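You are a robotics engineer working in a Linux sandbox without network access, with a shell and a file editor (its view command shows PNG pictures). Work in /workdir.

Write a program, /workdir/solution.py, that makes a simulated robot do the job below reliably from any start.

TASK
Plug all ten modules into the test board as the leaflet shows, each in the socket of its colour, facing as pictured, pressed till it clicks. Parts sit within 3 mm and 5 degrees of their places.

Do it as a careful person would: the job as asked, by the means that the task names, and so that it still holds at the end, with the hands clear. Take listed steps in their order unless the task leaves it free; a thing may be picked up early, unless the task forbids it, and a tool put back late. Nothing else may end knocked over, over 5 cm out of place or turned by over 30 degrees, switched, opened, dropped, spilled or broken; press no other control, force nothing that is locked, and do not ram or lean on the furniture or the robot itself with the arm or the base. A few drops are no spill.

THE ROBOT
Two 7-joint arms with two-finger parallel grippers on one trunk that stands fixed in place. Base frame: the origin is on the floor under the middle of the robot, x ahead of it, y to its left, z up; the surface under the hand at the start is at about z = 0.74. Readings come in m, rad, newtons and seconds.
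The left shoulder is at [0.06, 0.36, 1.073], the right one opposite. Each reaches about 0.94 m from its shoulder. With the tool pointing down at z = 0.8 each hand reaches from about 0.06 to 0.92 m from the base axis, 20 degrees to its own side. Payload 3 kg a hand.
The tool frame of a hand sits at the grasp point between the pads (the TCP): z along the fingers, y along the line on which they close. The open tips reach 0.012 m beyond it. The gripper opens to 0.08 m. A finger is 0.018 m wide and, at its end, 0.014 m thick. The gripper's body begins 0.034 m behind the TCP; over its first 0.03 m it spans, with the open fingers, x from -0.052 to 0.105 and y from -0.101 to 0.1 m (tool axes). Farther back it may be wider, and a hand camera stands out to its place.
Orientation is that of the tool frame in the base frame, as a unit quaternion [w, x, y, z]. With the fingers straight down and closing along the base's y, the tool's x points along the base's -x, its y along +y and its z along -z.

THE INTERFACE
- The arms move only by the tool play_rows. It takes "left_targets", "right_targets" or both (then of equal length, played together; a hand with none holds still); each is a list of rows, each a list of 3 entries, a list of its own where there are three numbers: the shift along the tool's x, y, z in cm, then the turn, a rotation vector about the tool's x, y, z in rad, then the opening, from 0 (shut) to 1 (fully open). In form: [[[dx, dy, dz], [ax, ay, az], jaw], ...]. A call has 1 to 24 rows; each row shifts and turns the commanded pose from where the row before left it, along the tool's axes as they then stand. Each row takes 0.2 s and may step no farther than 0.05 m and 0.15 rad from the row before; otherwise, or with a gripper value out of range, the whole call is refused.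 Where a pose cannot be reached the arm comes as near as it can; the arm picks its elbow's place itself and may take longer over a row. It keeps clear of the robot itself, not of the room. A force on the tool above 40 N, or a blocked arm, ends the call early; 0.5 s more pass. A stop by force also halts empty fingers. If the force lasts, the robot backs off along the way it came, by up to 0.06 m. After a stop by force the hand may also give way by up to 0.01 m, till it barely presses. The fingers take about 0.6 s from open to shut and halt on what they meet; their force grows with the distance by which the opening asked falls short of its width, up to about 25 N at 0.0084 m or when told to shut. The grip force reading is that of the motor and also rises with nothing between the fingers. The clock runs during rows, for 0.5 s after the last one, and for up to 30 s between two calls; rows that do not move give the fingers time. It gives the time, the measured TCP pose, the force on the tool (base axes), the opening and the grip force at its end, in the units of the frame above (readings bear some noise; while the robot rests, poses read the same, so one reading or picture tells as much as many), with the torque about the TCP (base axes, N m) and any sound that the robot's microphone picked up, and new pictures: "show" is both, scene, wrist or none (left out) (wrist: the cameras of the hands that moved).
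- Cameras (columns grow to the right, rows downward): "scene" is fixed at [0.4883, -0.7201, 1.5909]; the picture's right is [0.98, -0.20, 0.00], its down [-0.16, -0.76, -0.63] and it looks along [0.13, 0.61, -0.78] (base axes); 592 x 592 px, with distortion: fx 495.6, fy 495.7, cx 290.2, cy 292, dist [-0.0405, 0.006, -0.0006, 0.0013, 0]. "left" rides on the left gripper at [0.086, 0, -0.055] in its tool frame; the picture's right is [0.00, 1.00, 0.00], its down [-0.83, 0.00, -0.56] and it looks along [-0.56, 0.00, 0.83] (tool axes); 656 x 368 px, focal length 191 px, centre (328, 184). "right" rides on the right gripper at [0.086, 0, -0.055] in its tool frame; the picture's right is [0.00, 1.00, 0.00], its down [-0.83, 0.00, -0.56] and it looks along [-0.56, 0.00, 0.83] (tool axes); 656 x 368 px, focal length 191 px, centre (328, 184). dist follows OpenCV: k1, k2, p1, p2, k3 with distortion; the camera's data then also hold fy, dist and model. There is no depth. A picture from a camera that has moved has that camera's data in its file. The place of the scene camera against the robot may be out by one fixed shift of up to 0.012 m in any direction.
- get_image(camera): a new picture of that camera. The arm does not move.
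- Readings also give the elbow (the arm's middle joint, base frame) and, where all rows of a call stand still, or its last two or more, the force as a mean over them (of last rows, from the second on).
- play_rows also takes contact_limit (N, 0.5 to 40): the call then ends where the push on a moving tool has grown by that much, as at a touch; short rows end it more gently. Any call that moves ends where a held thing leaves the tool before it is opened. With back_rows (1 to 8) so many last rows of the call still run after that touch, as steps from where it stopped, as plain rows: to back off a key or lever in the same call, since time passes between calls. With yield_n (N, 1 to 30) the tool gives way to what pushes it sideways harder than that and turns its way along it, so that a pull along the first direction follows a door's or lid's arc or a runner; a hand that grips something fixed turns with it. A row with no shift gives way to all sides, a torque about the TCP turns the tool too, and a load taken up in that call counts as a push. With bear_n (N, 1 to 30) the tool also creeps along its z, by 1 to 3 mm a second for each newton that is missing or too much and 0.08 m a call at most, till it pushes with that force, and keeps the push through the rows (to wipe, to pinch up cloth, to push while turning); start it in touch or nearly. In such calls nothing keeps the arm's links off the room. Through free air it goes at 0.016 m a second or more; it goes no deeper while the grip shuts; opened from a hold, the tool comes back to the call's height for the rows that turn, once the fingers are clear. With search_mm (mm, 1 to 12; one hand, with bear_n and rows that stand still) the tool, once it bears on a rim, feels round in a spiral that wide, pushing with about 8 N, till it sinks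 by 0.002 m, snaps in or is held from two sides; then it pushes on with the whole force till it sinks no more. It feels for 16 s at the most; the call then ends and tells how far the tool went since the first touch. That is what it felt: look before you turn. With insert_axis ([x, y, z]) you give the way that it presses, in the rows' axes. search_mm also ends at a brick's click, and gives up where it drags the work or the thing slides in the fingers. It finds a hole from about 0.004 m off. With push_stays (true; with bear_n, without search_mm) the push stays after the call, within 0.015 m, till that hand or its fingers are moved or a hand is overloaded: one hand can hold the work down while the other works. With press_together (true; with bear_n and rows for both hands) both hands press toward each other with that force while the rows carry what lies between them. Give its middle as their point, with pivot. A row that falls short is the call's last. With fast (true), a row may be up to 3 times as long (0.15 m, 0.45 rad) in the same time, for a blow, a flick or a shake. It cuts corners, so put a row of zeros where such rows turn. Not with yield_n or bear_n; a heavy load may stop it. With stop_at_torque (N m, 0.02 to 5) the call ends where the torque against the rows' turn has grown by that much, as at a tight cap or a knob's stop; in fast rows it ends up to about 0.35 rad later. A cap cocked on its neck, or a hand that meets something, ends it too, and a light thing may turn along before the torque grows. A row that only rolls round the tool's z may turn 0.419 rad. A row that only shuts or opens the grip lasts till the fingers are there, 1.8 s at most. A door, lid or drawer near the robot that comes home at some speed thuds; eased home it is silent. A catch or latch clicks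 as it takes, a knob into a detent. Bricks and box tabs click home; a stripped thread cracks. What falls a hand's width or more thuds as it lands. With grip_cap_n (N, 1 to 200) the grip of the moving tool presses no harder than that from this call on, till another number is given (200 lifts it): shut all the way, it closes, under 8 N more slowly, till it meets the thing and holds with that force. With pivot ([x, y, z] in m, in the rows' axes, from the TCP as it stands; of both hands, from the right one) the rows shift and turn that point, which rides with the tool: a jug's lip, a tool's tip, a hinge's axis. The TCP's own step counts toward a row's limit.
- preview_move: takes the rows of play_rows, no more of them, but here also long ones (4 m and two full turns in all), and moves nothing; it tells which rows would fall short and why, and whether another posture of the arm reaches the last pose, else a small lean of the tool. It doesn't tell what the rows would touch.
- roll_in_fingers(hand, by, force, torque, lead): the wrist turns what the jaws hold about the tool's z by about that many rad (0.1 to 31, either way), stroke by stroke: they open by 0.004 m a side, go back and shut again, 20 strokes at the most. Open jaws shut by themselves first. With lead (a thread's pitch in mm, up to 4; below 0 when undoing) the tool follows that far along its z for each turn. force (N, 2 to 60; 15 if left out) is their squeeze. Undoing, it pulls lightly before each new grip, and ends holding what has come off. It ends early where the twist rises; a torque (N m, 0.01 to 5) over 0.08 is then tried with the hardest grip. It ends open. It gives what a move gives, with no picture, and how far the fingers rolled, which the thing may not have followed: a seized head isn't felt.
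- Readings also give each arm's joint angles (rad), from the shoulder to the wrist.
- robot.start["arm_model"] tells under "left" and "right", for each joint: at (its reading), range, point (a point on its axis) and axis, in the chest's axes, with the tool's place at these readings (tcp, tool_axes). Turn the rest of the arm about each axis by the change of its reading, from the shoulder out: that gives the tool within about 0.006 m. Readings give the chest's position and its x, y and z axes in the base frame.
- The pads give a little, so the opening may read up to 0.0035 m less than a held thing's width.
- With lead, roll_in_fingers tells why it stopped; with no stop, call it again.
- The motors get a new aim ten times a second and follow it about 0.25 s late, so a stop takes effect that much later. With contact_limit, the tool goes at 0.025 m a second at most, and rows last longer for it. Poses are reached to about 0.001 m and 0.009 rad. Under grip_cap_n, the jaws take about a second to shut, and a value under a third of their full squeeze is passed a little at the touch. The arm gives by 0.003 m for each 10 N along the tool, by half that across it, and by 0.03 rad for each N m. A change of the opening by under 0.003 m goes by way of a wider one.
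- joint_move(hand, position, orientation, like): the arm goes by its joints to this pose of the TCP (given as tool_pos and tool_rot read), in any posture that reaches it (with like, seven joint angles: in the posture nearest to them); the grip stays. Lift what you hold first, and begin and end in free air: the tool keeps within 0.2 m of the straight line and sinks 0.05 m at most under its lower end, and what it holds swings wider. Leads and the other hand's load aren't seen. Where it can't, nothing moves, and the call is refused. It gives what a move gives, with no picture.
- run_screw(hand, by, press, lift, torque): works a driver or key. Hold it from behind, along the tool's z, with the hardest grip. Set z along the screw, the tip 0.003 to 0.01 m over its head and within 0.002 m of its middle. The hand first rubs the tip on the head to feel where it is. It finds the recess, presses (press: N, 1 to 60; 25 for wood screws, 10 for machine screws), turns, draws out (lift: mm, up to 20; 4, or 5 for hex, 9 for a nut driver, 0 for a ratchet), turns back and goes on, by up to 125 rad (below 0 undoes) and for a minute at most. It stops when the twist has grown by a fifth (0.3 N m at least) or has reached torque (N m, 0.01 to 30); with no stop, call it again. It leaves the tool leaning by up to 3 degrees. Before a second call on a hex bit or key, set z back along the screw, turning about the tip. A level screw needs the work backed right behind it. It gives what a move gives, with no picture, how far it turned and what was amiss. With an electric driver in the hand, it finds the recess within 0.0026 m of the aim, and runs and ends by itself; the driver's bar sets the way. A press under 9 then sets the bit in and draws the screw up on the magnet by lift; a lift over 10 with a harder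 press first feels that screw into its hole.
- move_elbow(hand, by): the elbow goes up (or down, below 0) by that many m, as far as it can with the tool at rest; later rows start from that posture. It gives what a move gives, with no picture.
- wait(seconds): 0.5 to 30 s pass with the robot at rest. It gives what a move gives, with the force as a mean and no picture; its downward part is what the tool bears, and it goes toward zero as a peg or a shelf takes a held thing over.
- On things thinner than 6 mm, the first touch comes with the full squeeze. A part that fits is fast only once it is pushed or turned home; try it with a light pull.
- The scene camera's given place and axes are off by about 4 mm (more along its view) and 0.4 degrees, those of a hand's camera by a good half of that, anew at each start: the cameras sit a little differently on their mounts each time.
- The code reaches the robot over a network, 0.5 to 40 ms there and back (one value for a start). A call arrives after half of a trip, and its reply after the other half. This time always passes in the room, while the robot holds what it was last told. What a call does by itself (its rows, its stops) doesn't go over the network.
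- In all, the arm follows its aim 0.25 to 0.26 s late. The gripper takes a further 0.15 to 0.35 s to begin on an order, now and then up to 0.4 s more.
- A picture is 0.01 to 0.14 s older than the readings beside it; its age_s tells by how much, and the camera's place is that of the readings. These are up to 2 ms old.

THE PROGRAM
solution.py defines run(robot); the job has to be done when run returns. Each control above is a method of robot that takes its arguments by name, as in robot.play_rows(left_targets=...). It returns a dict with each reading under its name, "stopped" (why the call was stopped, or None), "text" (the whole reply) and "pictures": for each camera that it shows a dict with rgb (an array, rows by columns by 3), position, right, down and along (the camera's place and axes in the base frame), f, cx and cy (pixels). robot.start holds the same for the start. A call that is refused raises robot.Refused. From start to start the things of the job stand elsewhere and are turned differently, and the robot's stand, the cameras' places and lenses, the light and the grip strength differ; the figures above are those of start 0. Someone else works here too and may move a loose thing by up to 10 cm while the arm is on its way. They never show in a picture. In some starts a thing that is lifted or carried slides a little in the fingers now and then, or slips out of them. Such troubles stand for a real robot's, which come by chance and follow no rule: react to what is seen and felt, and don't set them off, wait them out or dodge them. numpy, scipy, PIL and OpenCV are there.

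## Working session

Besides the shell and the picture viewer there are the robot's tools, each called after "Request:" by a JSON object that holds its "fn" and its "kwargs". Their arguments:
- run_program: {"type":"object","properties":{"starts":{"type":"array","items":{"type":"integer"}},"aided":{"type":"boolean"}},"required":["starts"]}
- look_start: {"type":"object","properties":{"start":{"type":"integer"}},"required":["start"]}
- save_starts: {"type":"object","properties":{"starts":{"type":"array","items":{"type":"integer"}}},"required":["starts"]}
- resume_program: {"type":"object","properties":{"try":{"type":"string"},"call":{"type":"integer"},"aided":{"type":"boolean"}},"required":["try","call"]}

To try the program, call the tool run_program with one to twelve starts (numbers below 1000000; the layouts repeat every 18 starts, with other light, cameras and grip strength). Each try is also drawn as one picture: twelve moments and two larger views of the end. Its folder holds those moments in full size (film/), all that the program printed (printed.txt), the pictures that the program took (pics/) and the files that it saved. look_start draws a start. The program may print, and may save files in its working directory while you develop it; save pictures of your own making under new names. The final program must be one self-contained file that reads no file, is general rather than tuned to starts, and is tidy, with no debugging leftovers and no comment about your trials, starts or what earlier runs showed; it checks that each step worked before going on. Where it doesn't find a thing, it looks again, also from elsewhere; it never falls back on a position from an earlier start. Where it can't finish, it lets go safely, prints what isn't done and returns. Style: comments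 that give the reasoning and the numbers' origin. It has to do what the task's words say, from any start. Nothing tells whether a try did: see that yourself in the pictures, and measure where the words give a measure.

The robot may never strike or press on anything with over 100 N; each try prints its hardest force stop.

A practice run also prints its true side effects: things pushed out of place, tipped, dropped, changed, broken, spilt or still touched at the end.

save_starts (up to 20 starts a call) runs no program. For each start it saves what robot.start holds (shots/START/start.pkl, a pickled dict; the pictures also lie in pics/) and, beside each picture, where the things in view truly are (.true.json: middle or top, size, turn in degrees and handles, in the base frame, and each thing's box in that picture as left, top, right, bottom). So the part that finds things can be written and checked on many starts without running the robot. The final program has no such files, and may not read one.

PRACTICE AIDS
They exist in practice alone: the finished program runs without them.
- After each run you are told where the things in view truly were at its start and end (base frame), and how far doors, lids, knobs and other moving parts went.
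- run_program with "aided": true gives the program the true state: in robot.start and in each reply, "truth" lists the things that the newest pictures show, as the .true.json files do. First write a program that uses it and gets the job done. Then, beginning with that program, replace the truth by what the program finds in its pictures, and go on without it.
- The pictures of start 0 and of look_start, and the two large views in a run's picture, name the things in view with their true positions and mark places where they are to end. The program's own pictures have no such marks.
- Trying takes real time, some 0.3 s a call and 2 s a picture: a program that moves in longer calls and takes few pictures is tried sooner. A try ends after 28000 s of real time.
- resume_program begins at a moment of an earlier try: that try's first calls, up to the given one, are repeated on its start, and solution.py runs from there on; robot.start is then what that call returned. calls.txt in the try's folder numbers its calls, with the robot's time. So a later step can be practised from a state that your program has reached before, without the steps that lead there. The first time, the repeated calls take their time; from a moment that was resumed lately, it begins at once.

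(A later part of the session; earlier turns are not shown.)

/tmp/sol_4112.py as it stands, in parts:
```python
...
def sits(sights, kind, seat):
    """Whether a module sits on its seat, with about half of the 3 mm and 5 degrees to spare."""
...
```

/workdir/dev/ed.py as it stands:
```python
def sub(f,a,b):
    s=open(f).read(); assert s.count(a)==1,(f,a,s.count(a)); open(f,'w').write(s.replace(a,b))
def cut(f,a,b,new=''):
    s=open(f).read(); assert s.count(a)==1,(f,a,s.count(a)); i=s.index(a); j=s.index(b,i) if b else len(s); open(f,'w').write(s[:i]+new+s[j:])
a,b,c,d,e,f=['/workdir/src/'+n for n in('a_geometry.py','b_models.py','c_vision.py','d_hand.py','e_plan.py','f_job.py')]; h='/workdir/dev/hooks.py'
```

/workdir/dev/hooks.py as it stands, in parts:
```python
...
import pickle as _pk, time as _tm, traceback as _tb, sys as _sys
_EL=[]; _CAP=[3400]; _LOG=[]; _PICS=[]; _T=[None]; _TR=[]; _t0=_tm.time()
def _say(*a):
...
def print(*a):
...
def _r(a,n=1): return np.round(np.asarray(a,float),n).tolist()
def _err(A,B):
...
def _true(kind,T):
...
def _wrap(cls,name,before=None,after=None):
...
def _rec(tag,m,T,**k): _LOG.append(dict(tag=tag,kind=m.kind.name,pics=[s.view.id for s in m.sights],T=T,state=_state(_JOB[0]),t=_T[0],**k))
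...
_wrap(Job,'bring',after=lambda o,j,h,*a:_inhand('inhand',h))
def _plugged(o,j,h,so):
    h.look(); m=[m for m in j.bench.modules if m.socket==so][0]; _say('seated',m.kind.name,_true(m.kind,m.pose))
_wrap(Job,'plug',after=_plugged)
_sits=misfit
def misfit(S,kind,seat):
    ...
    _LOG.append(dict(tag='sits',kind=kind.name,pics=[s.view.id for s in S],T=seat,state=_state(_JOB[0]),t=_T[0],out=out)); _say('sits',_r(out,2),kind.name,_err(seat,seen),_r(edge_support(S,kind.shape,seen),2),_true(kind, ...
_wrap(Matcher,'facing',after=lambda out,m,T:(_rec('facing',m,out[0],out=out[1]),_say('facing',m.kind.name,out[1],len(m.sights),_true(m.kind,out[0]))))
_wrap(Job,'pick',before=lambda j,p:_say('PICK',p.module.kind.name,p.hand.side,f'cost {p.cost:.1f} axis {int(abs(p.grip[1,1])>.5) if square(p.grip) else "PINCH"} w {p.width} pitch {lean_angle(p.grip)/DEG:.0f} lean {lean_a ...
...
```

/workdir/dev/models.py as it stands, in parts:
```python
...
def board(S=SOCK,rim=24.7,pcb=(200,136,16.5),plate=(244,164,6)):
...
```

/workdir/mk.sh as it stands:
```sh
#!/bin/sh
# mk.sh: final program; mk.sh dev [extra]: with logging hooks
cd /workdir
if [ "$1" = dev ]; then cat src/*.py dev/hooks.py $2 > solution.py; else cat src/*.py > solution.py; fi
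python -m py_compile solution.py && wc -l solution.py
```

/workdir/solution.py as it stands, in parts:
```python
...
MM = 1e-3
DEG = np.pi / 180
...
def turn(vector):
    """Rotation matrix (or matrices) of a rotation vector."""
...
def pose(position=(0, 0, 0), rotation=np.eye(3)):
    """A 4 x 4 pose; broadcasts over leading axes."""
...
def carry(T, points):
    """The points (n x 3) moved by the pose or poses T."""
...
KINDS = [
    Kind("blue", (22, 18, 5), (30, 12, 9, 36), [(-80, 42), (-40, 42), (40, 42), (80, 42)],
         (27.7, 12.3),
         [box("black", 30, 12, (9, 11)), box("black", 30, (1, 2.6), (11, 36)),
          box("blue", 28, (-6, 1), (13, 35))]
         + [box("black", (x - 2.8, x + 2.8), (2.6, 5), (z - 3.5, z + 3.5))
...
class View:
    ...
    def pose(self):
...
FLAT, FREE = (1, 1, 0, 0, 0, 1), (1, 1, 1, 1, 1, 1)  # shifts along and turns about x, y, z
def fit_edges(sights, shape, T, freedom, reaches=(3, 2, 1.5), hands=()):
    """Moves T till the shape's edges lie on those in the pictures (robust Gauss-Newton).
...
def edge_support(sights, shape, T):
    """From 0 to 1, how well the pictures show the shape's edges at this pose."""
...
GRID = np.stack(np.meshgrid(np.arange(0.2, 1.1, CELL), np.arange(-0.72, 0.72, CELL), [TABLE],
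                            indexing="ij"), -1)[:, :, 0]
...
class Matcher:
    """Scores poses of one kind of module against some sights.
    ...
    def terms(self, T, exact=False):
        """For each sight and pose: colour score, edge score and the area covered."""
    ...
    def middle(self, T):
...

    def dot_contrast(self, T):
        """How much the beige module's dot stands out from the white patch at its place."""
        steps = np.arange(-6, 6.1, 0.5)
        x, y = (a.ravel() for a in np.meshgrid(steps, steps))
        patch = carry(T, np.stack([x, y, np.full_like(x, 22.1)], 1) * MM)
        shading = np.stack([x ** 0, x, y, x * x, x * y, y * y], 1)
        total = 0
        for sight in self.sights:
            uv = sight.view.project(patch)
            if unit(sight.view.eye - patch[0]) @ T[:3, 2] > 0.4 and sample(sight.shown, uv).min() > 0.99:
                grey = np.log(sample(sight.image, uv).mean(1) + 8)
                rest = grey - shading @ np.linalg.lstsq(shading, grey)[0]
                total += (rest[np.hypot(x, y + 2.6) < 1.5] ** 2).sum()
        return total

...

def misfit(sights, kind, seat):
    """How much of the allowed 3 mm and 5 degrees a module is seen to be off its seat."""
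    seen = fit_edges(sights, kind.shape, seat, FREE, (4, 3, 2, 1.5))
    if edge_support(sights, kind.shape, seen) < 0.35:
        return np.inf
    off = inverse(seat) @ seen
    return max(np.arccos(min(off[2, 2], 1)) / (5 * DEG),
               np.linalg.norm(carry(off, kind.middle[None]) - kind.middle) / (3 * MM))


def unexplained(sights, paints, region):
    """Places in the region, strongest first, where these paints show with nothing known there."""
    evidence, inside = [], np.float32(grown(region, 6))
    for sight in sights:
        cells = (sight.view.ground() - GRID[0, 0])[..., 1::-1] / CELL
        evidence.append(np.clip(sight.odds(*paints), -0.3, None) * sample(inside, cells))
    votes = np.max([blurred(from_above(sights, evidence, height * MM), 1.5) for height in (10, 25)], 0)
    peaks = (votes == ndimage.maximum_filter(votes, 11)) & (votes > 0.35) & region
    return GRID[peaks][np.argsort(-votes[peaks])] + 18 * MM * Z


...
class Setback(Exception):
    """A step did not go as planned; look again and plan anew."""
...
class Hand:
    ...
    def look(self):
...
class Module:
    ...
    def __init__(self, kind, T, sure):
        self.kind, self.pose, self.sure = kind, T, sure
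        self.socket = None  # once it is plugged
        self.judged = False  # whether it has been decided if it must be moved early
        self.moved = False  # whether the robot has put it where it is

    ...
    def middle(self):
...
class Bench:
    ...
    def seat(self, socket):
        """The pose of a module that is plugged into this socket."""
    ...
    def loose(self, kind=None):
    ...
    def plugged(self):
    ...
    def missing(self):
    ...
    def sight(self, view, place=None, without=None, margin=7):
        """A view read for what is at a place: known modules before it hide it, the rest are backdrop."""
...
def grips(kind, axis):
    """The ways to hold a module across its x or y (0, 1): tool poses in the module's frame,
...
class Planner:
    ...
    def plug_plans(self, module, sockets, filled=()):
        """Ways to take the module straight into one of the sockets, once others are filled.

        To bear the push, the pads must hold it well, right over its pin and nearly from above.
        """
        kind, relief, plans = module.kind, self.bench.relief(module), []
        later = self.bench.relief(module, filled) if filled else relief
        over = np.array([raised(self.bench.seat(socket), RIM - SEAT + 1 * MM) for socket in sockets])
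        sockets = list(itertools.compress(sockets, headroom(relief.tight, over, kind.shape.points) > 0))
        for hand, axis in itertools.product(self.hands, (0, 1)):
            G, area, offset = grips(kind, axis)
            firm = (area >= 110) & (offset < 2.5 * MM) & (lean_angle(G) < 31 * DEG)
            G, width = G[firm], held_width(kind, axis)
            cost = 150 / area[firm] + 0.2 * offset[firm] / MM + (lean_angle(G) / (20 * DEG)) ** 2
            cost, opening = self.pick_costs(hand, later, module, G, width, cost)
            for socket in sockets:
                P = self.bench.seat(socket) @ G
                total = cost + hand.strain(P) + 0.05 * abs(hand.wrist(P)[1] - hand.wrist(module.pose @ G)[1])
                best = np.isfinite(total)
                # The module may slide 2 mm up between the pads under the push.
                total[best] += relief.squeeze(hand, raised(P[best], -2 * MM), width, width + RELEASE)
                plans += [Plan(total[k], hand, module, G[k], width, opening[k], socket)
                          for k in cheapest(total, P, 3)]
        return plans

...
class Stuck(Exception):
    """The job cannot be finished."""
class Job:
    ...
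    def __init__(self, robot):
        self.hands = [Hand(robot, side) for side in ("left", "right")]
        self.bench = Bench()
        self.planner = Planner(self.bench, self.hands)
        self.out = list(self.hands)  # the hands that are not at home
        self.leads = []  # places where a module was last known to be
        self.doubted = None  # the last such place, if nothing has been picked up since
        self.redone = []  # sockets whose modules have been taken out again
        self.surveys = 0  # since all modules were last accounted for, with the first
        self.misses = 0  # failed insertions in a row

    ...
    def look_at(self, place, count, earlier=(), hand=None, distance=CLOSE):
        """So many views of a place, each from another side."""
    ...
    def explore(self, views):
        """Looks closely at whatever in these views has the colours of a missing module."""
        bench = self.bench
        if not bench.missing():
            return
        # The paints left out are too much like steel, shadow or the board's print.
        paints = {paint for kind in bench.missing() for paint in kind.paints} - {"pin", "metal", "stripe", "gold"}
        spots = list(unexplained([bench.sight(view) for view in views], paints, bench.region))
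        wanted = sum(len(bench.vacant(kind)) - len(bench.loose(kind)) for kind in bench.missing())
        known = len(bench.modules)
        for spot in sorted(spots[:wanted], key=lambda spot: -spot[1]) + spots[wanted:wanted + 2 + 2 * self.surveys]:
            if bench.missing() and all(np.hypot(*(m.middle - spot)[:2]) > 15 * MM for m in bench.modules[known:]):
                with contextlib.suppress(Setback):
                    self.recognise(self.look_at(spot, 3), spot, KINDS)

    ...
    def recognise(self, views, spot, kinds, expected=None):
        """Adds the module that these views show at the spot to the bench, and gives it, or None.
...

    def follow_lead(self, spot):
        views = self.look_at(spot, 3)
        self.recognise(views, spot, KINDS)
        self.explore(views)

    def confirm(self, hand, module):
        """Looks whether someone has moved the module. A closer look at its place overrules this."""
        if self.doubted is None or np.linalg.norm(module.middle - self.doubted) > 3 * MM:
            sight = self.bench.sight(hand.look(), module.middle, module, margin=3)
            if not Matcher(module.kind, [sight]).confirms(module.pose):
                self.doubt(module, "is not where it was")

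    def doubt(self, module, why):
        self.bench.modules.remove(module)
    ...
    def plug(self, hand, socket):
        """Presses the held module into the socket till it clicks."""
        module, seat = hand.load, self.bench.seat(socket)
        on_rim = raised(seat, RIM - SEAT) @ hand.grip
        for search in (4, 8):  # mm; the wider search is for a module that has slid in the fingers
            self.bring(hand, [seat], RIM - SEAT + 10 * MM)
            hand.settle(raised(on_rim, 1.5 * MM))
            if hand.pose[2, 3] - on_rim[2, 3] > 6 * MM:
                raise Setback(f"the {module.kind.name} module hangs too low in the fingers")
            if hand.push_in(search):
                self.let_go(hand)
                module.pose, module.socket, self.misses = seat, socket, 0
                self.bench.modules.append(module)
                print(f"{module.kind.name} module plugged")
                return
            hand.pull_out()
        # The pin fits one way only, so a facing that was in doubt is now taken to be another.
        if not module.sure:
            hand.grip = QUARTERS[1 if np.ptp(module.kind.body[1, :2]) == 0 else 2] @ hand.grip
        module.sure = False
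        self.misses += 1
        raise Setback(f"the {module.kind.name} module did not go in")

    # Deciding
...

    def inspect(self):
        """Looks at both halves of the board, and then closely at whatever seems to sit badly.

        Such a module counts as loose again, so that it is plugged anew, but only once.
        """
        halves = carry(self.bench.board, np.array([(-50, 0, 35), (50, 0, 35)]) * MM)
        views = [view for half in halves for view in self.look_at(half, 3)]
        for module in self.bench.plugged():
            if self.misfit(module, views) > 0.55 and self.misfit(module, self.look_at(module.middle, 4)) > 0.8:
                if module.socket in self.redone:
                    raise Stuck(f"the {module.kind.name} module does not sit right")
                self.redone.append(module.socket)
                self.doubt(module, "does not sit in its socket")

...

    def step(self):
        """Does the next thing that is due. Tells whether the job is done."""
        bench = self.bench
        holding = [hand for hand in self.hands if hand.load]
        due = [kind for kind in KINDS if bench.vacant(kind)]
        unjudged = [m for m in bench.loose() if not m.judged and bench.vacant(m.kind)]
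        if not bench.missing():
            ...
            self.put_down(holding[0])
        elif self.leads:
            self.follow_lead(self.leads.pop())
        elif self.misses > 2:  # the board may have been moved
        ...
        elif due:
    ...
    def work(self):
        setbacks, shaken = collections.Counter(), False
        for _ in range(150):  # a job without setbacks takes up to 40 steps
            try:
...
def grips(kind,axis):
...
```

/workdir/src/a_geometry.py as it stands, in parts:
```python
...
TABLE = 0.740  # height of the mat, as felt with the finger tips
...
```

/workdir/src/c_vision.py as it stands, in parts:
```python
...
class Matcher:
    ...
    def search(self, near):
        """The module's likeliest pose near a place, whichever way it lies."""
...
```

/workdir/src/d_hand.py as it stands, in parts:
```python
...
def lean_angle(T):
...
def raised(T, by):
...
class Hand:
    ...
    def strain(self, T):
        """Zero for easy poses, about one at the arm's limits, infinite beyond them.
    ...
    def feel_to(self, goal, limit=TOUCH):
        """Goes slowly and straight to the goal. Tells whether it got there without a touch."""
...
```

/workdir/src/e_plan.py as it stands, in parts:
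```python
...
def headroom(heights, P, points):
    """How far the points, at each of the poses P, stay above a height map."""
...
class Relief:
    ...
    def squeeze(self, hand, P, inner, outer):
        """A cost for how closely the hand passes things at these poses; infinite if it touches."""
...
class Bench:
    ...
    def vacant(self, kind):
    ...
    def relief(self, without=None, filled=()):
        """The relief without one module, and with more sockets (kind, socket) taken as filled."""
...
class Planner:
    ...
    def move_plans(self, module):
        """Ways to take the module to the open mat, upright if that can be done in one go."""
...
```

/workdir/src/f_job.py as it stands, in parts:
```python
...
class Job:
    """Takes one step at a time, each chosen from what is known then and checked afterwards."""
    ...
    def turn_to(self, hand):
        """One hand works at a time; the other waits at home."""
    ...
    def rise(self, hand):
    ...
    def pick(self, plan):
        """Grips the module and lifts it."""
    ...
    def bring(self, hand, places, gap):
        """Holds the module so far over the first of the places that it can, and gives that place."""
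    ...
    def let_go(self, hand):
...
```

```bash
cd /workdir/dev && cp -r ../src ../dev/src_v1 && python - <<'EOF'
from ed import *
# 1 the power plug is held by its broad sides only
sub(e,'''        To bear the push, the pads must hold it well, right over its pin and nearly from above.
''','''        To bear the push, the pads must hold it well, right over its pin and nearly from above.
        The yellow plug has the stiffest latch, and would tip if held by its narrow sides.
''')
sub(e,'''        for hand, axis in itertools.product(self.hands, (0, 1)):
            G, area, offset = grips(kind, axis)
            firm''','''        for hand, axis in itertools.product(self.hands, (1,) if kind.name == "yellow" else (0, 1)):
            G, area, offset = grips(kind, axis)
            firm''')
sub(e,'''        self.socket = None  # once it is plugged
''','''        self.socket = None  # once it is plugged
        self.checked = False  # whether it has been looked at since then
''')
# 2 misfit
cut(c,'def misfit(sights, kind, seat):','def unexplained(')
sub(c,'''    def dot_contrast(self, T):''','''    def misfit(self, seat):
        """How much of the allowed 3 mm and 5 degrees the module is seen to be off its seat.

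        Fins and ribs give false fits, so the fit starts from several tilts and heights, and one
        that ends far off must be clearly the best. An empty socket gives a support of about 0.2.
        """
        starts = [pose(height * MM * Z) for height in (0, 4, 8)]
        starts += [pose(rotation=turn(tilt * DEG * axis)) for tilt in (-13, -6, 6, 13) for axis in (X, Y)]
        fits = np.array([fit_edges(self.sights, self.kind.shape, seat @ T, FREE, (4, 3, 2, 1.5)) for T in starts])
        misfits = np.array([max(np.arccos(min(T[:3, 2] @ seat[:3, 2], 1)) / (5 * DEG),
                                np.linalg.norm(self.middle(T) - self.middle(seat)) / (3 * MM)) for T in fits])
        best = np.argmax(self.terms(fits, True)[:, 1].mean(0) * np.where(misfits < 0.8, 1.15, 1))
        return misfits[best] if edge_support(self.sights, self.kind.shape, fits[best]) > 0.28 else np.inf

    def dot_contrast(self, T):''')
sub(c,'''def unexplained(sights, paints, region):
    """Places in the region, strongest first, where these paints show with nothing known there."""
    evidence''','''def unexplained(sights, kinds, region):
    """Places in the region, strongest first, that have these kinds' colours with nothing known there."""
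    # The paints left out are too much like steel, shadow or the board's print.
    paints = {paint for kind in kinds for paint in kind.paints} - {"pin", "metal", "stripe", "gold"}
    evidence''')
sub(f,'''        # The paints left out are too much like steel, shadow or the board's print.
        paints = {paint for kind in bench.missing() for paint in kind.paints} - {"pin", "metal", "stripe", "gold"}
        spots = list(unexplained([bench.sight(view) for view in views], paints, bench.region))
''','''        spots = list(unexplained([bench.sight(view) for view in views], bench.missing(), bench.region))
''')
# 4 neighbours
sub(f,'''    def follow_lead(self, spot):
        views = self.look_at(spot, 3)
        self.recognise(views, spot, KINDS)
        self.explore(views)
''','''    def follow_lead(self, spot):
        """Looks at a place where something went wrong.

        A module that someone has moved there may be in the way before it has been missed.
        """
        bench, views = self.bench, self.look_at(spot, 3)
        self.recognise(views, spot, KINDS)
        self.explore(views)
        near = bench.region & (np.linalg.norm((GRID - spot)[..., :2], axis=-1) < 0.1)
        kinds = [module.kind for module in bench.loose()]
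        for other in unexplained([bench.sight(view) for view in views], kinds, near)[:2] if kinds else ():
            self.recognise(self.look_at(other, 3), other, kinds)
''')
sub(f,"self.leads = []  # places where a module was last known to be\n        self.doubted = None  # the last such place, if nothing has been picked up since",
      "self.leads = []  # places to look at, since something went wrong there\n        self.doubted = None  # where a module was last missed, if nothing has been picked up since")
# 5 failed insertions
sub(f,'''                raise Setback(f"the {module.kind.name} module hangs too low in the fingers")
''','''                self.leads.append(seat[:3, 3])
                raise Setback(f"the {module.kind.name} module cannot be lowered onto its socket")
''')
sub(f,'''        self.misses += 1
''','''        self.misses += 1
        self.leads.append(seat[:3, 3])
''')
# 3 check each module
cut(f,'    def inspect(self):','    def step(self):','''    def sits(self, module, views, limit):
        """Whether a plugged module's misfit is within the limit. In doubt, it is looked at again.

        One that sits badly counts as loose again, so that it is plugged anew, but only twice.
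        """
        if self.misfit(module, views) < 0.7 * limit:
            return True
        if self.misfit(module, self.look_at(module.middle, 4, views)) < limit:
            return True
        if self.redone.count(module.socket) < 2:
            self.redone.append(module.socket)
            self.doubt(module, "does not sit well in its socket")
        return False

    def misfit(self, module, views):
        sights = [self.bench.sight(view, module.middle, module, 3) for view in views]
        return Matcher(module.kind, sights).misfit(module.pose)

    def check(self, module):
        """Looks at a module that has just clicked in. The limit allows for a degree of error."""
        self.sits(module, self.look_at(module.middle, 3), 0.8)
        module.checked = True

    def inspect(self):
        """Looks at both halves of the board, whether later work has disturbed any module."""
        halves = carry(self.bench.board, np.array([(-50, 0, 35), (50, 0, 35)]) * MM)
        views = [view for half in halves for view in self.look_at(half, 3)]
        askew = [module.kind.name for module in self.bench.plugged() if not self.sits(module, views, 1)]
        if askew:
            raise Stuck(f"askew: {', '.join(askew)}")

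''')
sub(f,'''        unjudged = [m for m''','''        unchecked = [m for m in bench.plugged() if not m.checked]
        unjudged = [m for m''')
sub(f,'''        elif self.leads:
''','''        elif unchecked:
            self.check(unchecked[0])
        elif self.leads:
''')
sub(f,"for _ in range(150):  # a job without setbacks takes up to 40 steps","for _ in range(160):  # a job without setbacks takes up to 50 steps")
cut(h,'_sits=misfit','_wrap(Matcher,\'facing\'',"""def _sits(out,m,seat):
    _rec('sits',m,seat,out=out); seen=fit_edges(m.sights,m.kind.shape,seat,FREE,(4,3,2,1.5)); _say('sits',_r(out,2),m.kind.name,len(m.sights),_err(seat,seen),_r(edge_support(m.sights,m.kind.shape,seen),2),_true(m.kind,seat))
_wrap(Matcher,'misfit',after=_sits)
""")
cut(h,'def _plugged(','def _sits(',"""def _plugged(o,j,h,so):
    h.look(); m=[m for m in j.bench.modules if m.socket==so][0]; _say('seated',m.kind.name,_true(m.kind,m.pose))
_wrap(Job,'plug',after=_plugged)
""")
EOF
cd .. && grep -n "hangs too\|unexplained" src/*.py dev/hooks.py && ./mk.sh && python dev/unused.py && awk 'length>120' solution.py
```

```text
src/c_vision.py:528:def unexplained(sights, kinds, region):
src/f_job.py:107:        spots = list(unexplained([bench.sight(view) for view in views], bench.missing(), bench.region))
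src/f_job.py:157:        for other in unexplained([bench.sight(view) for view in views], kinds, near)[:2] if kinds else ():
1864 solution.py
never read: ['_', '__init__', 'run']
[]
```

```bash
cd /workdir/dev && python - <<'EOF'
from ed import *
sub(f,'''        kinds = [module.kind for module in bench.loose()]
        for other in unexplained([bench.sight(view) for view in views], kinds, near)[:2] if kinds else ():
''','''        kinds = [kind for kind in KINDS if bench.vacant(kind)]
        for other in unexplained([bench.sight(view) for view in views], kinds, near)[:2]:
''')
EOF
cat > x_intr.py <<'EOF'
_RNG=np.random.default_rng(int(_tm.time()*1e3)%100000); _DONE=set(); _pn=Job.plug_next
def _intrude(j,kind):
    b=j.bench; cands=[m for m in b.loose() if KINDS.index(m.kind)>KINDS.index(kind) and m.pose[2,2]>.99 and m.kind.name not in('blue',)]
    tgt=b.loose(kind)[0]; so=b.vacant(kind)[0]; mode=_RNG.integers(3)
    for m in sorted(cands,key=lambda m:np.linalg.norm(m.middle-b.board[:3,3])):
        plans=sorted([p for p in j.planner.move_plans(m) if lean_angle(p.grip)<.4],key=lambda p:p.cost)
        for p in plans[:3]:
            rel=b.relief(m); opts=[]
            for a in np.arange(0,6.28,.3):
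              for r in (np.arange(18,36,2) if mode else [0]):
                for yaw in np.arange(0,6.28,.52):
                    c=(tgt.middle if mode==2 else b.seat(so)[:3,3])+r*MM*np.array([np.cos(a),np.sin(a),0])
                    T=pose((c[0],c[1],TABLE+.1),turn(yaw*Z)); T[2,3]-=headroom(rel.tight if mode==2 else b.ground,T[None],m.kind.shape.points)[0]
                    if T[2,3]>TABLE+(.026 if mode==0 else .017): continue
                    P=(T@p.grip)[None]; cost=p.hand.strain(P)[0]+r*.3+_RNG.random()
                    opts.append((cost,T))
            opts=[T for c,T in sorted(opts,key=lambda o:o[0])[:150] if np.isfinite(c+rel.squeeze(p.hand,raised(T,1*MM)[None]@p.grip,p.width,p.width+8)[0])][:5]
            if not opts: continue
            old=m.pose.copy(); j.turn_to(p.hand); j.pick(p); h=p.hand
            T=j.bring(h,opts,8*MM); h.feel_to(raised(T,-3*MM)@h.grip,1.5); j.let_go(h); j.rise(h)
            m.pose=old; m.judged=True; b.modules.append(m); print(f'DEV intruder {m.kind.name} mode {mode} for {kind.name} at {_r(T[:3,3],3)}'); return
def _plug_next(j,kind):
    if kind.name in('blue','black','purple') and kind.name not in _DONE and (kind.name!='blue' or len(j.bench.vacant(kind))==1):
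        _DONE.add(kind.name); _intrude(j,kind)
    return _pn(j,kind)
Job.plug_next=_plug_next
EOF
cd .. && sed -i 's/_CAP=\[3400\]/_CAP=[3800]/' dev/hooks.py && ./mk.sh dev dev/x_intr.py
```

```text
1984 solution.py
```

Request:
{"fn": "run_program", "kwargs": {"starts": [295,297,298,300,301], "aided": true}}

```text
start 295: the program ran to its end; ended at 2213 s after 1247 calls; force stops 0; side effects: none; picture: runs/025_start295/film.png
truly, at the start (base frame, m): blue speed module middle [0.448, -0.022, 0.758], turned 103.0 degrees; blue speed module middle [0.822, -0.096, 0.758], turned 84.0 degrees; blue speed module middle [0.505, 0.023, 0.758], turned 38.0 degrees; blue speed module middle [0.458, 0.229, 0.758], turned 91.0 degrees; teal flight module middle [0.507, -0.334, 0.754], turned 23.0 degrees; beige satellite module middle [0.828, -0.148, 0.751], turned -54.0 degrees; white radio module middle [0.709, 0.044, 0.749], turned 7.0 degrees; purple video module middle [0.534, -0.174, 0.752], turned -153.0 degrees; black filter module middle [0.609, -0.398, 0.764], turned -84.0 degrees; yellow power plug middle [0.794, -0.245, 0.758], turned -87.0 degrees; speed module holder middle [0.64, 0.177, 0.748], turned -90.0 degrees; module holder middle [0.666, -0.363, 0.748], turned -89.0 degrees
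truly, at the end (base frame, m): blue speed module middle [0.703, -0.17, 0.775], turned -89.0 degrees; blue speed module middle [0.703, -0.05, 0.775], turned -90.0 degrees; blue speed module middle [0.703, -0.01, 0.775], turned -90.0 degrees; blue speed module middle [0.703, -0.13, 0.775], turned -90.0 degrees; teal flight module middle [0.638, -0.09, 0.771], turned -90.0 degrees; beige satellite module middle [0.657, -0.022, 0.768], turned -90.0 degrees; white radio module middle [0.614, -0.022, 0.775], turned -89.0 degrees; purple video module middle [0.657, -0.158, 0.769], turned -89.0 degrees; black filter module middle [0.703, -0.09, 0.775], turned -90.0 degrees; yellow power plug middle [0.614, -0.158, 0.775], turned -90.0 degrees; module holder middle [0.666, -0.363, 0.748], turned -89.0 degrees; speed module holder middle [0.64, 0.177, 0.748], turned -90.0 degrees; green stock bin middle [0.98, 0.49, 0.775], turned -86.0 degrees
[785] blue has left the fingers
[1016] DEV intruder purple mode 0 for blue at [0.703, -0.05, 0.765]
[1139] blue cannot be lowered onto its socket
[1436] purple is not where it was
[1725] DEV intruder yellow mode 1 for purple at [0.639, -0.155, 0.756]
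[1763] purple cannot be lowered onto its socket
[2193] all tens are plugged
end t=2213 calls 1247 pics 216 real 2123 cpu 227 rss 472

start 297: the program ran to its end; ended at 2002 s after 1117 calls; force stops 0; side effects: none; picture: runs/025_start297/film.png
truly, at the start (base frame, m): blue speed module middle [0.592, 0.189, 0.758], turned 41.0 degrees; blue speed module middle [0.826, 0.176, 0.758], turned 85.0 degrees; blue speed module middle [0.805, 0.336, 0.758], turned -166.0 degrees; blue speed module middle [0.652, 0.478, 0.758], turned -12.0 degrees; teal flight module middle [0.667, -0.091, 0.754], turned 178.0 degrees; beige satellite module middle [0.571, 0.001, 0.751], turned -41.0 degrees; white radio module middle [0.855, 0.104, 0.758], turned -125.0 degrees; purple video module middle [0.834, -0.042, 0.752], turned -9.0 degrees; black filter module middle [0.724, -0.23, 0.754], turned 74.0 degrees; yellow power plug middle [0.773, -0.198, 0.764], turned 171.0 degrees; speed module holder middle [0.69, 0.327, 0.748], turned -90.0 degrees; module holder middle [0.737, -0.242, 0.748], turned -102.0 degrees
truly, at the end (base frame, m): blue speed module middle [0.753, 0.139, 0.775], turned -91.0 degrees; blue speed module middle [0.753, -0.02, 0.775], turned -91.0 degrees; blue speed module middle [0.753, 0.019, 0.775], turned -91.0 degrees; blue speed module middle [0.753, 0.1, 0.775], turned -91.0 degrees; teal flight module middle [0.688, 0.06, 0.771], turned -90.0 degrees; beige satellite module middle [0.707, 0.128, 0.768], turned -90.0 degrees; white radio module middle [0.664, 0.128, 0.775], turned -90.0 degrees; purple video module middle [0.707, -0.008, 0.769], turned -90.0 degrees; black filter module middle [0.753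, 0.06, 0.775], turned -90.0 degrees; yellow power plug middle [0.664, -0.008, 0.774], turned -90.0 degrees; speed module holder middle [0.69, 0.327, 0.748], turned -90.0 degrees; module holder middle [0.737, -0.242, 0.748], turned -102.0 degrees
[919] DEV intruder beige mode 2 for blue at [0.804, 0.178, 0.742]
[1030] beige is not where it was
[1428] DEV intruder white mode 2 for purple at [0.807, -0.039, 0.755]
[1518] white is not where it was
[1704] white has left the fingers
[1980] all tens are plugged
end t=2002 calls 1117 pics 214 real 1959 cpu 200 rss 449

start 298: the program ran to its end; ended at 2058 s after 1136 calls; force stops 0; side effects: none; picture: runs/025_start298/film.png
truly, at the start (base frame, m): blue speed module middle [0.733, 0.17, 0.764], turned -34.0 degrees; blue speed module middle [0.851, -0.034, 0.758], turned -57.0 degrees; blue speed module middle [0.822, 0.354, 0.758], turned -88.0 degrees; blue speed module middle [0.833, 0.018, 0.758], turned 33.0 degrees; teal flight module middle [0.425, -0.266, 0.754], turned -114.0 degrees; beige satellite module middle [0.632, -0.081, 0.757], turned -173.0 degrees; white radio module middle [0.633, -0.413, 0.758], turned -107.0 degrees; purple video module middle [0.927, -0.323, 0.752], turned -132.0 degrees; black filter module middle [0.608, -0.147, 0.747], turned -46.0 degrees; yellow power plug middle [0.753, -0.219, 0.752], turned -82.0 degrees; module holder middle [0.713, -0.271, 0.748], turned -89.0 degrees; speed module holder middle [0.728, 0.194, 0.748], turned -86.0 degrees
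truly, at the end (base frame, m): blue speed module middle [0.753, 0.04, 0.775], turned -90.0 degrees; blue speed module middle [0.753, -0.12, 0.775], turned -90.0 degrees; blue speed module middle [0.753, 0.0, 0.775], turned -90.0 degrees; blue speed module middle [0.753, -0.08, 0.775], turned -90.0 degrees; teal flight module middle [0.688, -0.04, 0.771], turned -90.0 degrees; beige satellite module middle [0.707, 0.028, 0.768], turned -90.0 degrees; white radio module middle [0.664, 0.028, 0.775], turned -90.0 degrees; purple video module middle [0.707, -0.108, 0.769], turned -89.0 degrees; black filter module middle [0.753, -0.04, 0.775], turned -89.0 degrees; yellow power plug middle [0.664, -0.108, 0.775], turned -90.0 degrees; module holder middle [0.713, -0.271, 0.748], turned -89.0 degrees; speed module holder middle [0.728, 0.194, 0.748], turned -86.0 degrees
[392] black is not where it was
[983] DEV intruder beige mode 0 for blue at [0.753, -0.08, 0.765]
[1016] blue cannot be lowered onto its socket
[1263] beige is not where it was
[1591] DEV intruder yellow mode 1 for purple at [0.689, -0.105, 0.756]
[1622] purple cannot be lowered onto its socket
[2038] all tens are plugged
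end t=2058 calls 1136 pics 220 real 2001 cpu 216 rss 446

start 300: the program ran to its end; ended at 2045 s after 1132 calls; force stops 0; side effects: none; picture: runs/025_start300/film.png
truly, at the start (base frame, m): blue speed module middle [0.811, 0.014, 0.758], turned 133.0 degrees; blue speed module middle [0.451, -0.05, 0.758], turned 59.0 degrees; blue speed module middle [0.751, 0.192, 0.764], turned 145.0 degrees; blue speed module middle [0.607, 0.127, 0.758], turned 110.0 degrees; teal flight module middle [0.522, -0.211, 0.754], turned 124.0 degrees; beige satellite module middle [0.407, -0.212, 0.751], turned 89.0 degrees; white radio module middle [0.482, -0.427, 0.758], turned 141.0 degrees; purple video module middle [0.637, -0.172, 0.754], turned -108.0 degrees; black filter module middle [0.667, -0.296, 0.764], turned 141.0 degrees; yellow power plug middle [0.495, -0.298, 0.758], turned 123.0 degrees; module holder middle [0.697, -0.311, 0.748], turned -86.0 degrees; speed module holder middle [0.679, 0.258, 0.748], turned -92.0 degrees
truly, at the end (base frame, m): blue speed module middle [0.703, -0.08, 0.775], turned -90.0 degrees; blue speed module middle [0.703, -0.12, 0.775], turned -90.0 degrees; blue speed module middle [0.703, 0.04, 0.775], turned -90.0 degrees; blue speed module middle [0.703, 0.0, 0.775], turned -90.0 degrees; teal flight module middle [0.638, -0.04, 0.771], turned -90.0 degrees; beige satellite module middle [0.657, 0.028, 0.768], turned -91.0 degrees; white radio module middle [0.614, 0.028, 0.775], turned -90.0 degrees; purple video module middle [0.657, -0.108, 0.769], turned -90.0 degrees; black filter module middle [0.703, -0.041, 0.775], turned -92.0 degrees; yellow power plug middle [0.614,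 -0.108, 0.775], turned -90.0 degrees; module holder middle [0.697, -0.311, 0.748], turned -86.0 degrees; speed module holder middle [0.679, 0.258, 0.748], turned -92.0 degrees; green stock bin middle [0.98, 0.54, 0.775], turned -86.0 degrees
[652] DEV intruder teal mode 0 for blue at [0.702, -0.08, 0.765]
[681] blue cannot be lowered onto its socket
[982] DEV intruder teal mode 2 for black at [0.646, -0.277, 0.749]
[1076] teal is not where it was
[1113] teal is not where it was
[1397] DEV intruder yellow mode 0 for purple at [0.656, -0.108, 0.765]
[1423] purple cannot be lowered onto its socket
[1832] yellow did not go in
[2020] all tens are plugged
end t=2045 calls 1132 pics 207 real 2036 cpu 216 rss 417

start 301: the program ran to its end; ended at 2064 s after 1148 calls; force stops 0; side effects: none; picture: runs/025_start301/film.png
truly, at the start (base frame, m): blue speed module middle [0.594, -0.079, 0.758], turned 57.0 degrees; blue speed module middle [0.858, -0.078, 0.758], turned -118.0 degrees; blue speed module middle [0.861, 0.086, 0.758], turned 111.0 degrees; blue speed module middle [0.479, 0.042, 0.758], turned 23.0 degrees; teal flight module middle [0.526, -0.176, 0.754], turned -86.0 degrees; beige satellite module middle [0.735, -0.358, 0.757], turned 58.0 degrees; white radio module middle [0.643, -0.256, 0.758], turned -139.0 degrees; purple video module middle [0.862, -0.291, 0.752], turned -95.0 degrees; black filter module middle [0.801, -0.097, 0.751], turned -89.0 degrees; yellow power plug middle [0.632, -0.083, 0.765], turned -173.0 degrees; speed module holder middle [0.69, 0.177, 0.748], turned -90.0 degrees; module holder middle [0.69, -0.401, 0.748], turned -101.0 degrees
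truly, at the end (base frame, m): blue speed module middle [0.753, -0.13, 0.775], turned -90.0 degrees; blue speed module middle [0.753, -0.01, 0.775], turned -90.0 degrees; blue speed module middle [0.753, -0.05, 0.775], turned -90.0 degrees; blue speed module middle [0.753, -0.17, 0.775], turned -90.0 degrees; teal flight module middle [0.688, -0.09, 0.771], turned -90.0 degrees; beige satellite module middle [0.707, -0.022, 0.768], turned -90.0 degrees; white radio module middle [0.664, -0.022, 0.775], turned -91.0 degrees; purple video module middle [0.707, -0.158, 0.769], turned -90.0 degrees; black filter module middle [0.753, -0.09, 0.775], turned -90.0 degrees; yellow power plug middle [0.664, -0.158, 0.774], turned -90.0 degrees; module holder middle [0.69, -0.401, 0.748], turned -101.0 degrees; speed module holder middle [0.69, 0.177, 0.748], turned -90.0 degrees
[864] DEV intruder white mode 0 for blue at [0.753, -0.011, 0.765]
[891] blue cannot be lowered onto its socket
[1152] white is not where it was
[1438] DEV intruder white mode 1 for purple at [0.686, -0.14, 0.756]
[1465] purple has left the fingers
[1843] white is not where it was
[2043] all tens are plugged
end t=2064 calls 1148 pics 216 real 2044 cpu 237 rss 489
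```

```bash
cd /workdir && python - <<'EOF'
import re,glob,collections,numpy as np
R=collections.defaultdict(list)
for f in sorted(glob.glob('runs/025*/log.txt')):
    for l in open(f):
        m=re.search(r'sits (\S+) (\w+) (\d+) .*\) (\S+) TRUE d.*tilt\d+/(\d+)',l)
        if m:
            R[m.group(2),int(m.group(3))].append((float(m.group(1)),float(m.group(4)),int(m.group(5))))
            if float(m.group(1))>.55: print(f[5:17],l.strip()[:150])
for k in sorted(R): a=np.array(R[k]); print(k,len(a),'misfit',np.median(a[:,0]),a[:,0].max(),'support min',a[:,1].min(),'tilts',collections.Counter(a[:,2].astype(int).tolist()))
EOF
W=200 dev/L 025_start301 1440 1470 all | tail -14; W=170 dev/L 025_start300 1423 1900 | grep -i yellow
```

```text
025_start295 [ 938.6] sits 0.62 blue 3 ([0.1, 1.0, -0.2], [-0.2, -0.7, 0.9]) 0.45 TRUE d[-0.3, -0.0, -0.7] yaw-0 tilt0/0
025_start295 [2193.0] sits 0.61 blue 6 ([-0.0, -0.2, -0.0], [-3.0, -0.4, -0.2]) 0.43 TRUE d[-0.3, -0.0, -0.7] yaw-0 tilt0/1
025_start297 [ 990.7] sits 1.18 blue 3 ([0.3, 2.1, -1.1], [4.2, 1.4, -1.0]) 0.37 TRUE d[-0.8, -1.2, -0.7] yaw1 tilt0/0
025_start298 [ 758.4] sits 0.79 blue 3 ([0.3, 0.7, -0.3], [-0.8, -0.3, -0.7]) 0.47 TRUE d[-0.3, 0.3, -0.7] yaw0 tilt0/0
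025_start298 [ 924.5] sits 0.56 blue 3 ([-0.6, 1.0, -0.3], [-0.4, 0.2, 1.3]) 0.47 TRUE d[-0.3, 0.3, -0.7] yaw0 tilt0/0
025_start298 [2038.2] sits 0.66 yellow 6 ([-0.7, 0.8, 0.3], [2.4, 2.3, 0.1]) 0.49 TRUE d[0.4, 0.3, -0.7] yaw0 tilt0/1
('beige', 3) 5 misfit 0.14 0.28 support min 0.45 tilts Counter({0: 4, 1: 1})
('beige', 6) 5 misfit 0.16 0.25 support min 0.39 tilts Counter({0: 4, 1: 1})
('black', 3) 5 misfit 0.24 0.3 support min 0.42 tilts Counter({0: 5})
('black', 6) 5 misfit 0.26 0.28 support min 0.41 tilts Counter({0: 5})
('blue', 3) 20 misfit 0.345 1.18 support min 0.35 tilts Counter({0: 18, 1: 2})
('blue', 6) 20 misfit 0.31 0.61 support min 0.34 tilts Counter({0: 18, 1: 2})
('blue', 7) 4 misfit 0.37 0.42 support min 0.44 tilts Counter({0: 4})
('purple', 3) 5 misfit 0.17 0.26 support min 0.56 tilts Counter({0: 4, 1: 1})
('purple', 6) 5 misfit 0.16 0.23 support min 0.53 tilts Counter({0: 4, 1: 1})
('teal', 3) 5 misfit 0.16 0.3 support min 0.47 tilts Counter({0: 3, 1: 2})
('teal', 6) 5 misfit 0.15 0.32 support min 0.47 tilts Counter({0: 3, 1: 2})
('white', 3) 5 misfit 0.15 0.2 support min 0.52 tilts Counter({0: 5})
('white', 6) 4 misfit 0.185 0.21 support min 0.49 tilts Counter({0: 4})
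('yellow', 3) 5 misfit 0.18 0.31 support min 0.43 tilts Counter({0: 3, 1: 1, 2: 1})
('yellow', 6) 5 misfit 0.21 0.66 support min 0.45 tilts Counter({0: 3, 1: 1, 2: 1})
[1457.1]   c817 r 5r {'contact_limit': 3.0} [0.862, -0.2915, 0.7631] F [-1.0, -0.2, 0.0] w 0.0481
[1458.6]   c818 r 5r {'contact_limit': 3.0} [0.8624, -0.29, 0.7622] F [0.1, -0.1, 0.6] w 0.0481
[1460.2]   c819 r 3r  [0.8625, -0.2903, 0.7624] F [-0.3, 0.6, 0.9] w 0.031
[1462.0]   c820 r 5r {'contact_limit': 6} [0.8621, -0.2906, 0.7742] F [0.4, -0.3, 0.4] w 0.031
[1462.0]   pic 154
[1462.0] lifted purple TRUE d[0.5, 0.3, -0.2] yaw-0 tilt0/0
[1465.3]   c823 r 15r  [0.7083, -0.1588, 0.8431] F [0.3, -1.0, -0.5] w 0.0 stopped in row 14 (right hand): the held thing left the tool; the commanded pose is now the measured one
[1465.3] ## setback: the purple module has left the fingers
[1465.3] RECOVER
[1466.7]   c824 r 4r {'contact_limit': 6} [0.7083, -0.159, 0.843] F [0.1, -1.0, 1.1] w 0.0
[1468.4]   c825 r 3r  [0.7083, -0.159, 0.843] F [1.2, -0.7, 0.3] w 0.0799
[1468.4] LEAD [0.708, -0.159, 0.758]
[1470.0]   c827 r 5r  [0.7325, -0.1584, 0.8323] F [0.4, 0.2, -1.3] w 0.0799
[1470.0]   pic 155
[1486.9] merit 633 yellow [0.656, -0.109, 0.764] up [0.01, 0.03, 1.0] 1330 [2.3, 2.0, 1.8] 0.48
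[1486.9] facing yellow False 3 TRUE d[-0.7, 0.1, -0.7] yaw-2 tilt1/0
[1496.1] facing yellow False 4 TRUE d[-0.8, -0.0, -0.8] yaw179 tilt1/0
[1500.0] facing yellow False 5 TRUE d[-0.9, 0.0, -0.9] yaw179 tilt1/0
[1527.6] PICK yellow left cost 0.5 axis 1 w 12 pitch 0 lean 1 [0.0, 0.0, 20.0] open 28 socket None goal [0.6561, -0.1089, 0.7841]
[1533.6] confirms True yellow off [0.3] [2.0] 0.62 TRUE d[-0.9, 0.0, -0.9] yaw179 tilt1/0
[1539.9] lifted yellow TRUE d[-1.0, -0.1, -0.1] yaw-180 tilt1/0
[1549.7] inhand yellow TRUE d[-0.6, -1.2, -0.6] yaw180 tilt0/1
[1581.2] merit 719 yellow [0.5, 0.1, 0.74] up [0.01, 0.0, 1.0] 1439 [2.4, 2.2, 2.3] 0.5
[1581.2] facing yellow False 3 TRUE d[-0.8, -0.7, -0.1] yaw180 tilt1/0
[1726.5] PICK yellow left cost 0.9 axis 1 w 12 pitch 0 lean 0 [0.0, 0.0, 26.0] open 28 socket (68, -46.3) goal [0.5001, 0.1003, 0.766]
[1741.3] confirms True yellow off [0.4] [2.1] 0.49 TRUE d[-0.9, -0.7, 0.0] yaw180 tilt0/0
[1748.8] lifted yellow TRUE d[0.1, -1.0, 0.1] yaw180 tilt0/1
[1758.0] inhand yellow TRUE d[-0.7, -0.7, -0.8] yaw180 tilt0/1
[1806.2] inhand yellow TRUE d[0.3, -1.2, -0.9] yaw-180 tilt0/3
[1832.4] ## setback: the yellow module did not go in
[1845.8] inhand yellow TRUE d[0.2, -0.7, -0.4] yaw0 tilt0/3
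[1878.0] merit 696 yellow [0.498, 0.0, 0.74] up [0.01, -0.0, 1.0] 1300 [2.3, 2.2, 2.2] 0.54
[1878.0] facing yellow False 3 TRUE d[-0.9, 0.1, -0.4] yaw1 tilt0/0
```

```bash
cd /workdir && ./mk.sh && python dev/unused.py; wc -l solution.py; grep -n -i -E "truth|open\(|imwrite|pickle|debug|start [0-9]" solution.py | head -20; ls runs | tail -5
```

```text
1864 solution.py
never read: ['_', '__init__', 'run']
[]
1864 solution.py
025_start295
025_start297
025_start298
025_start300
025_start301
```

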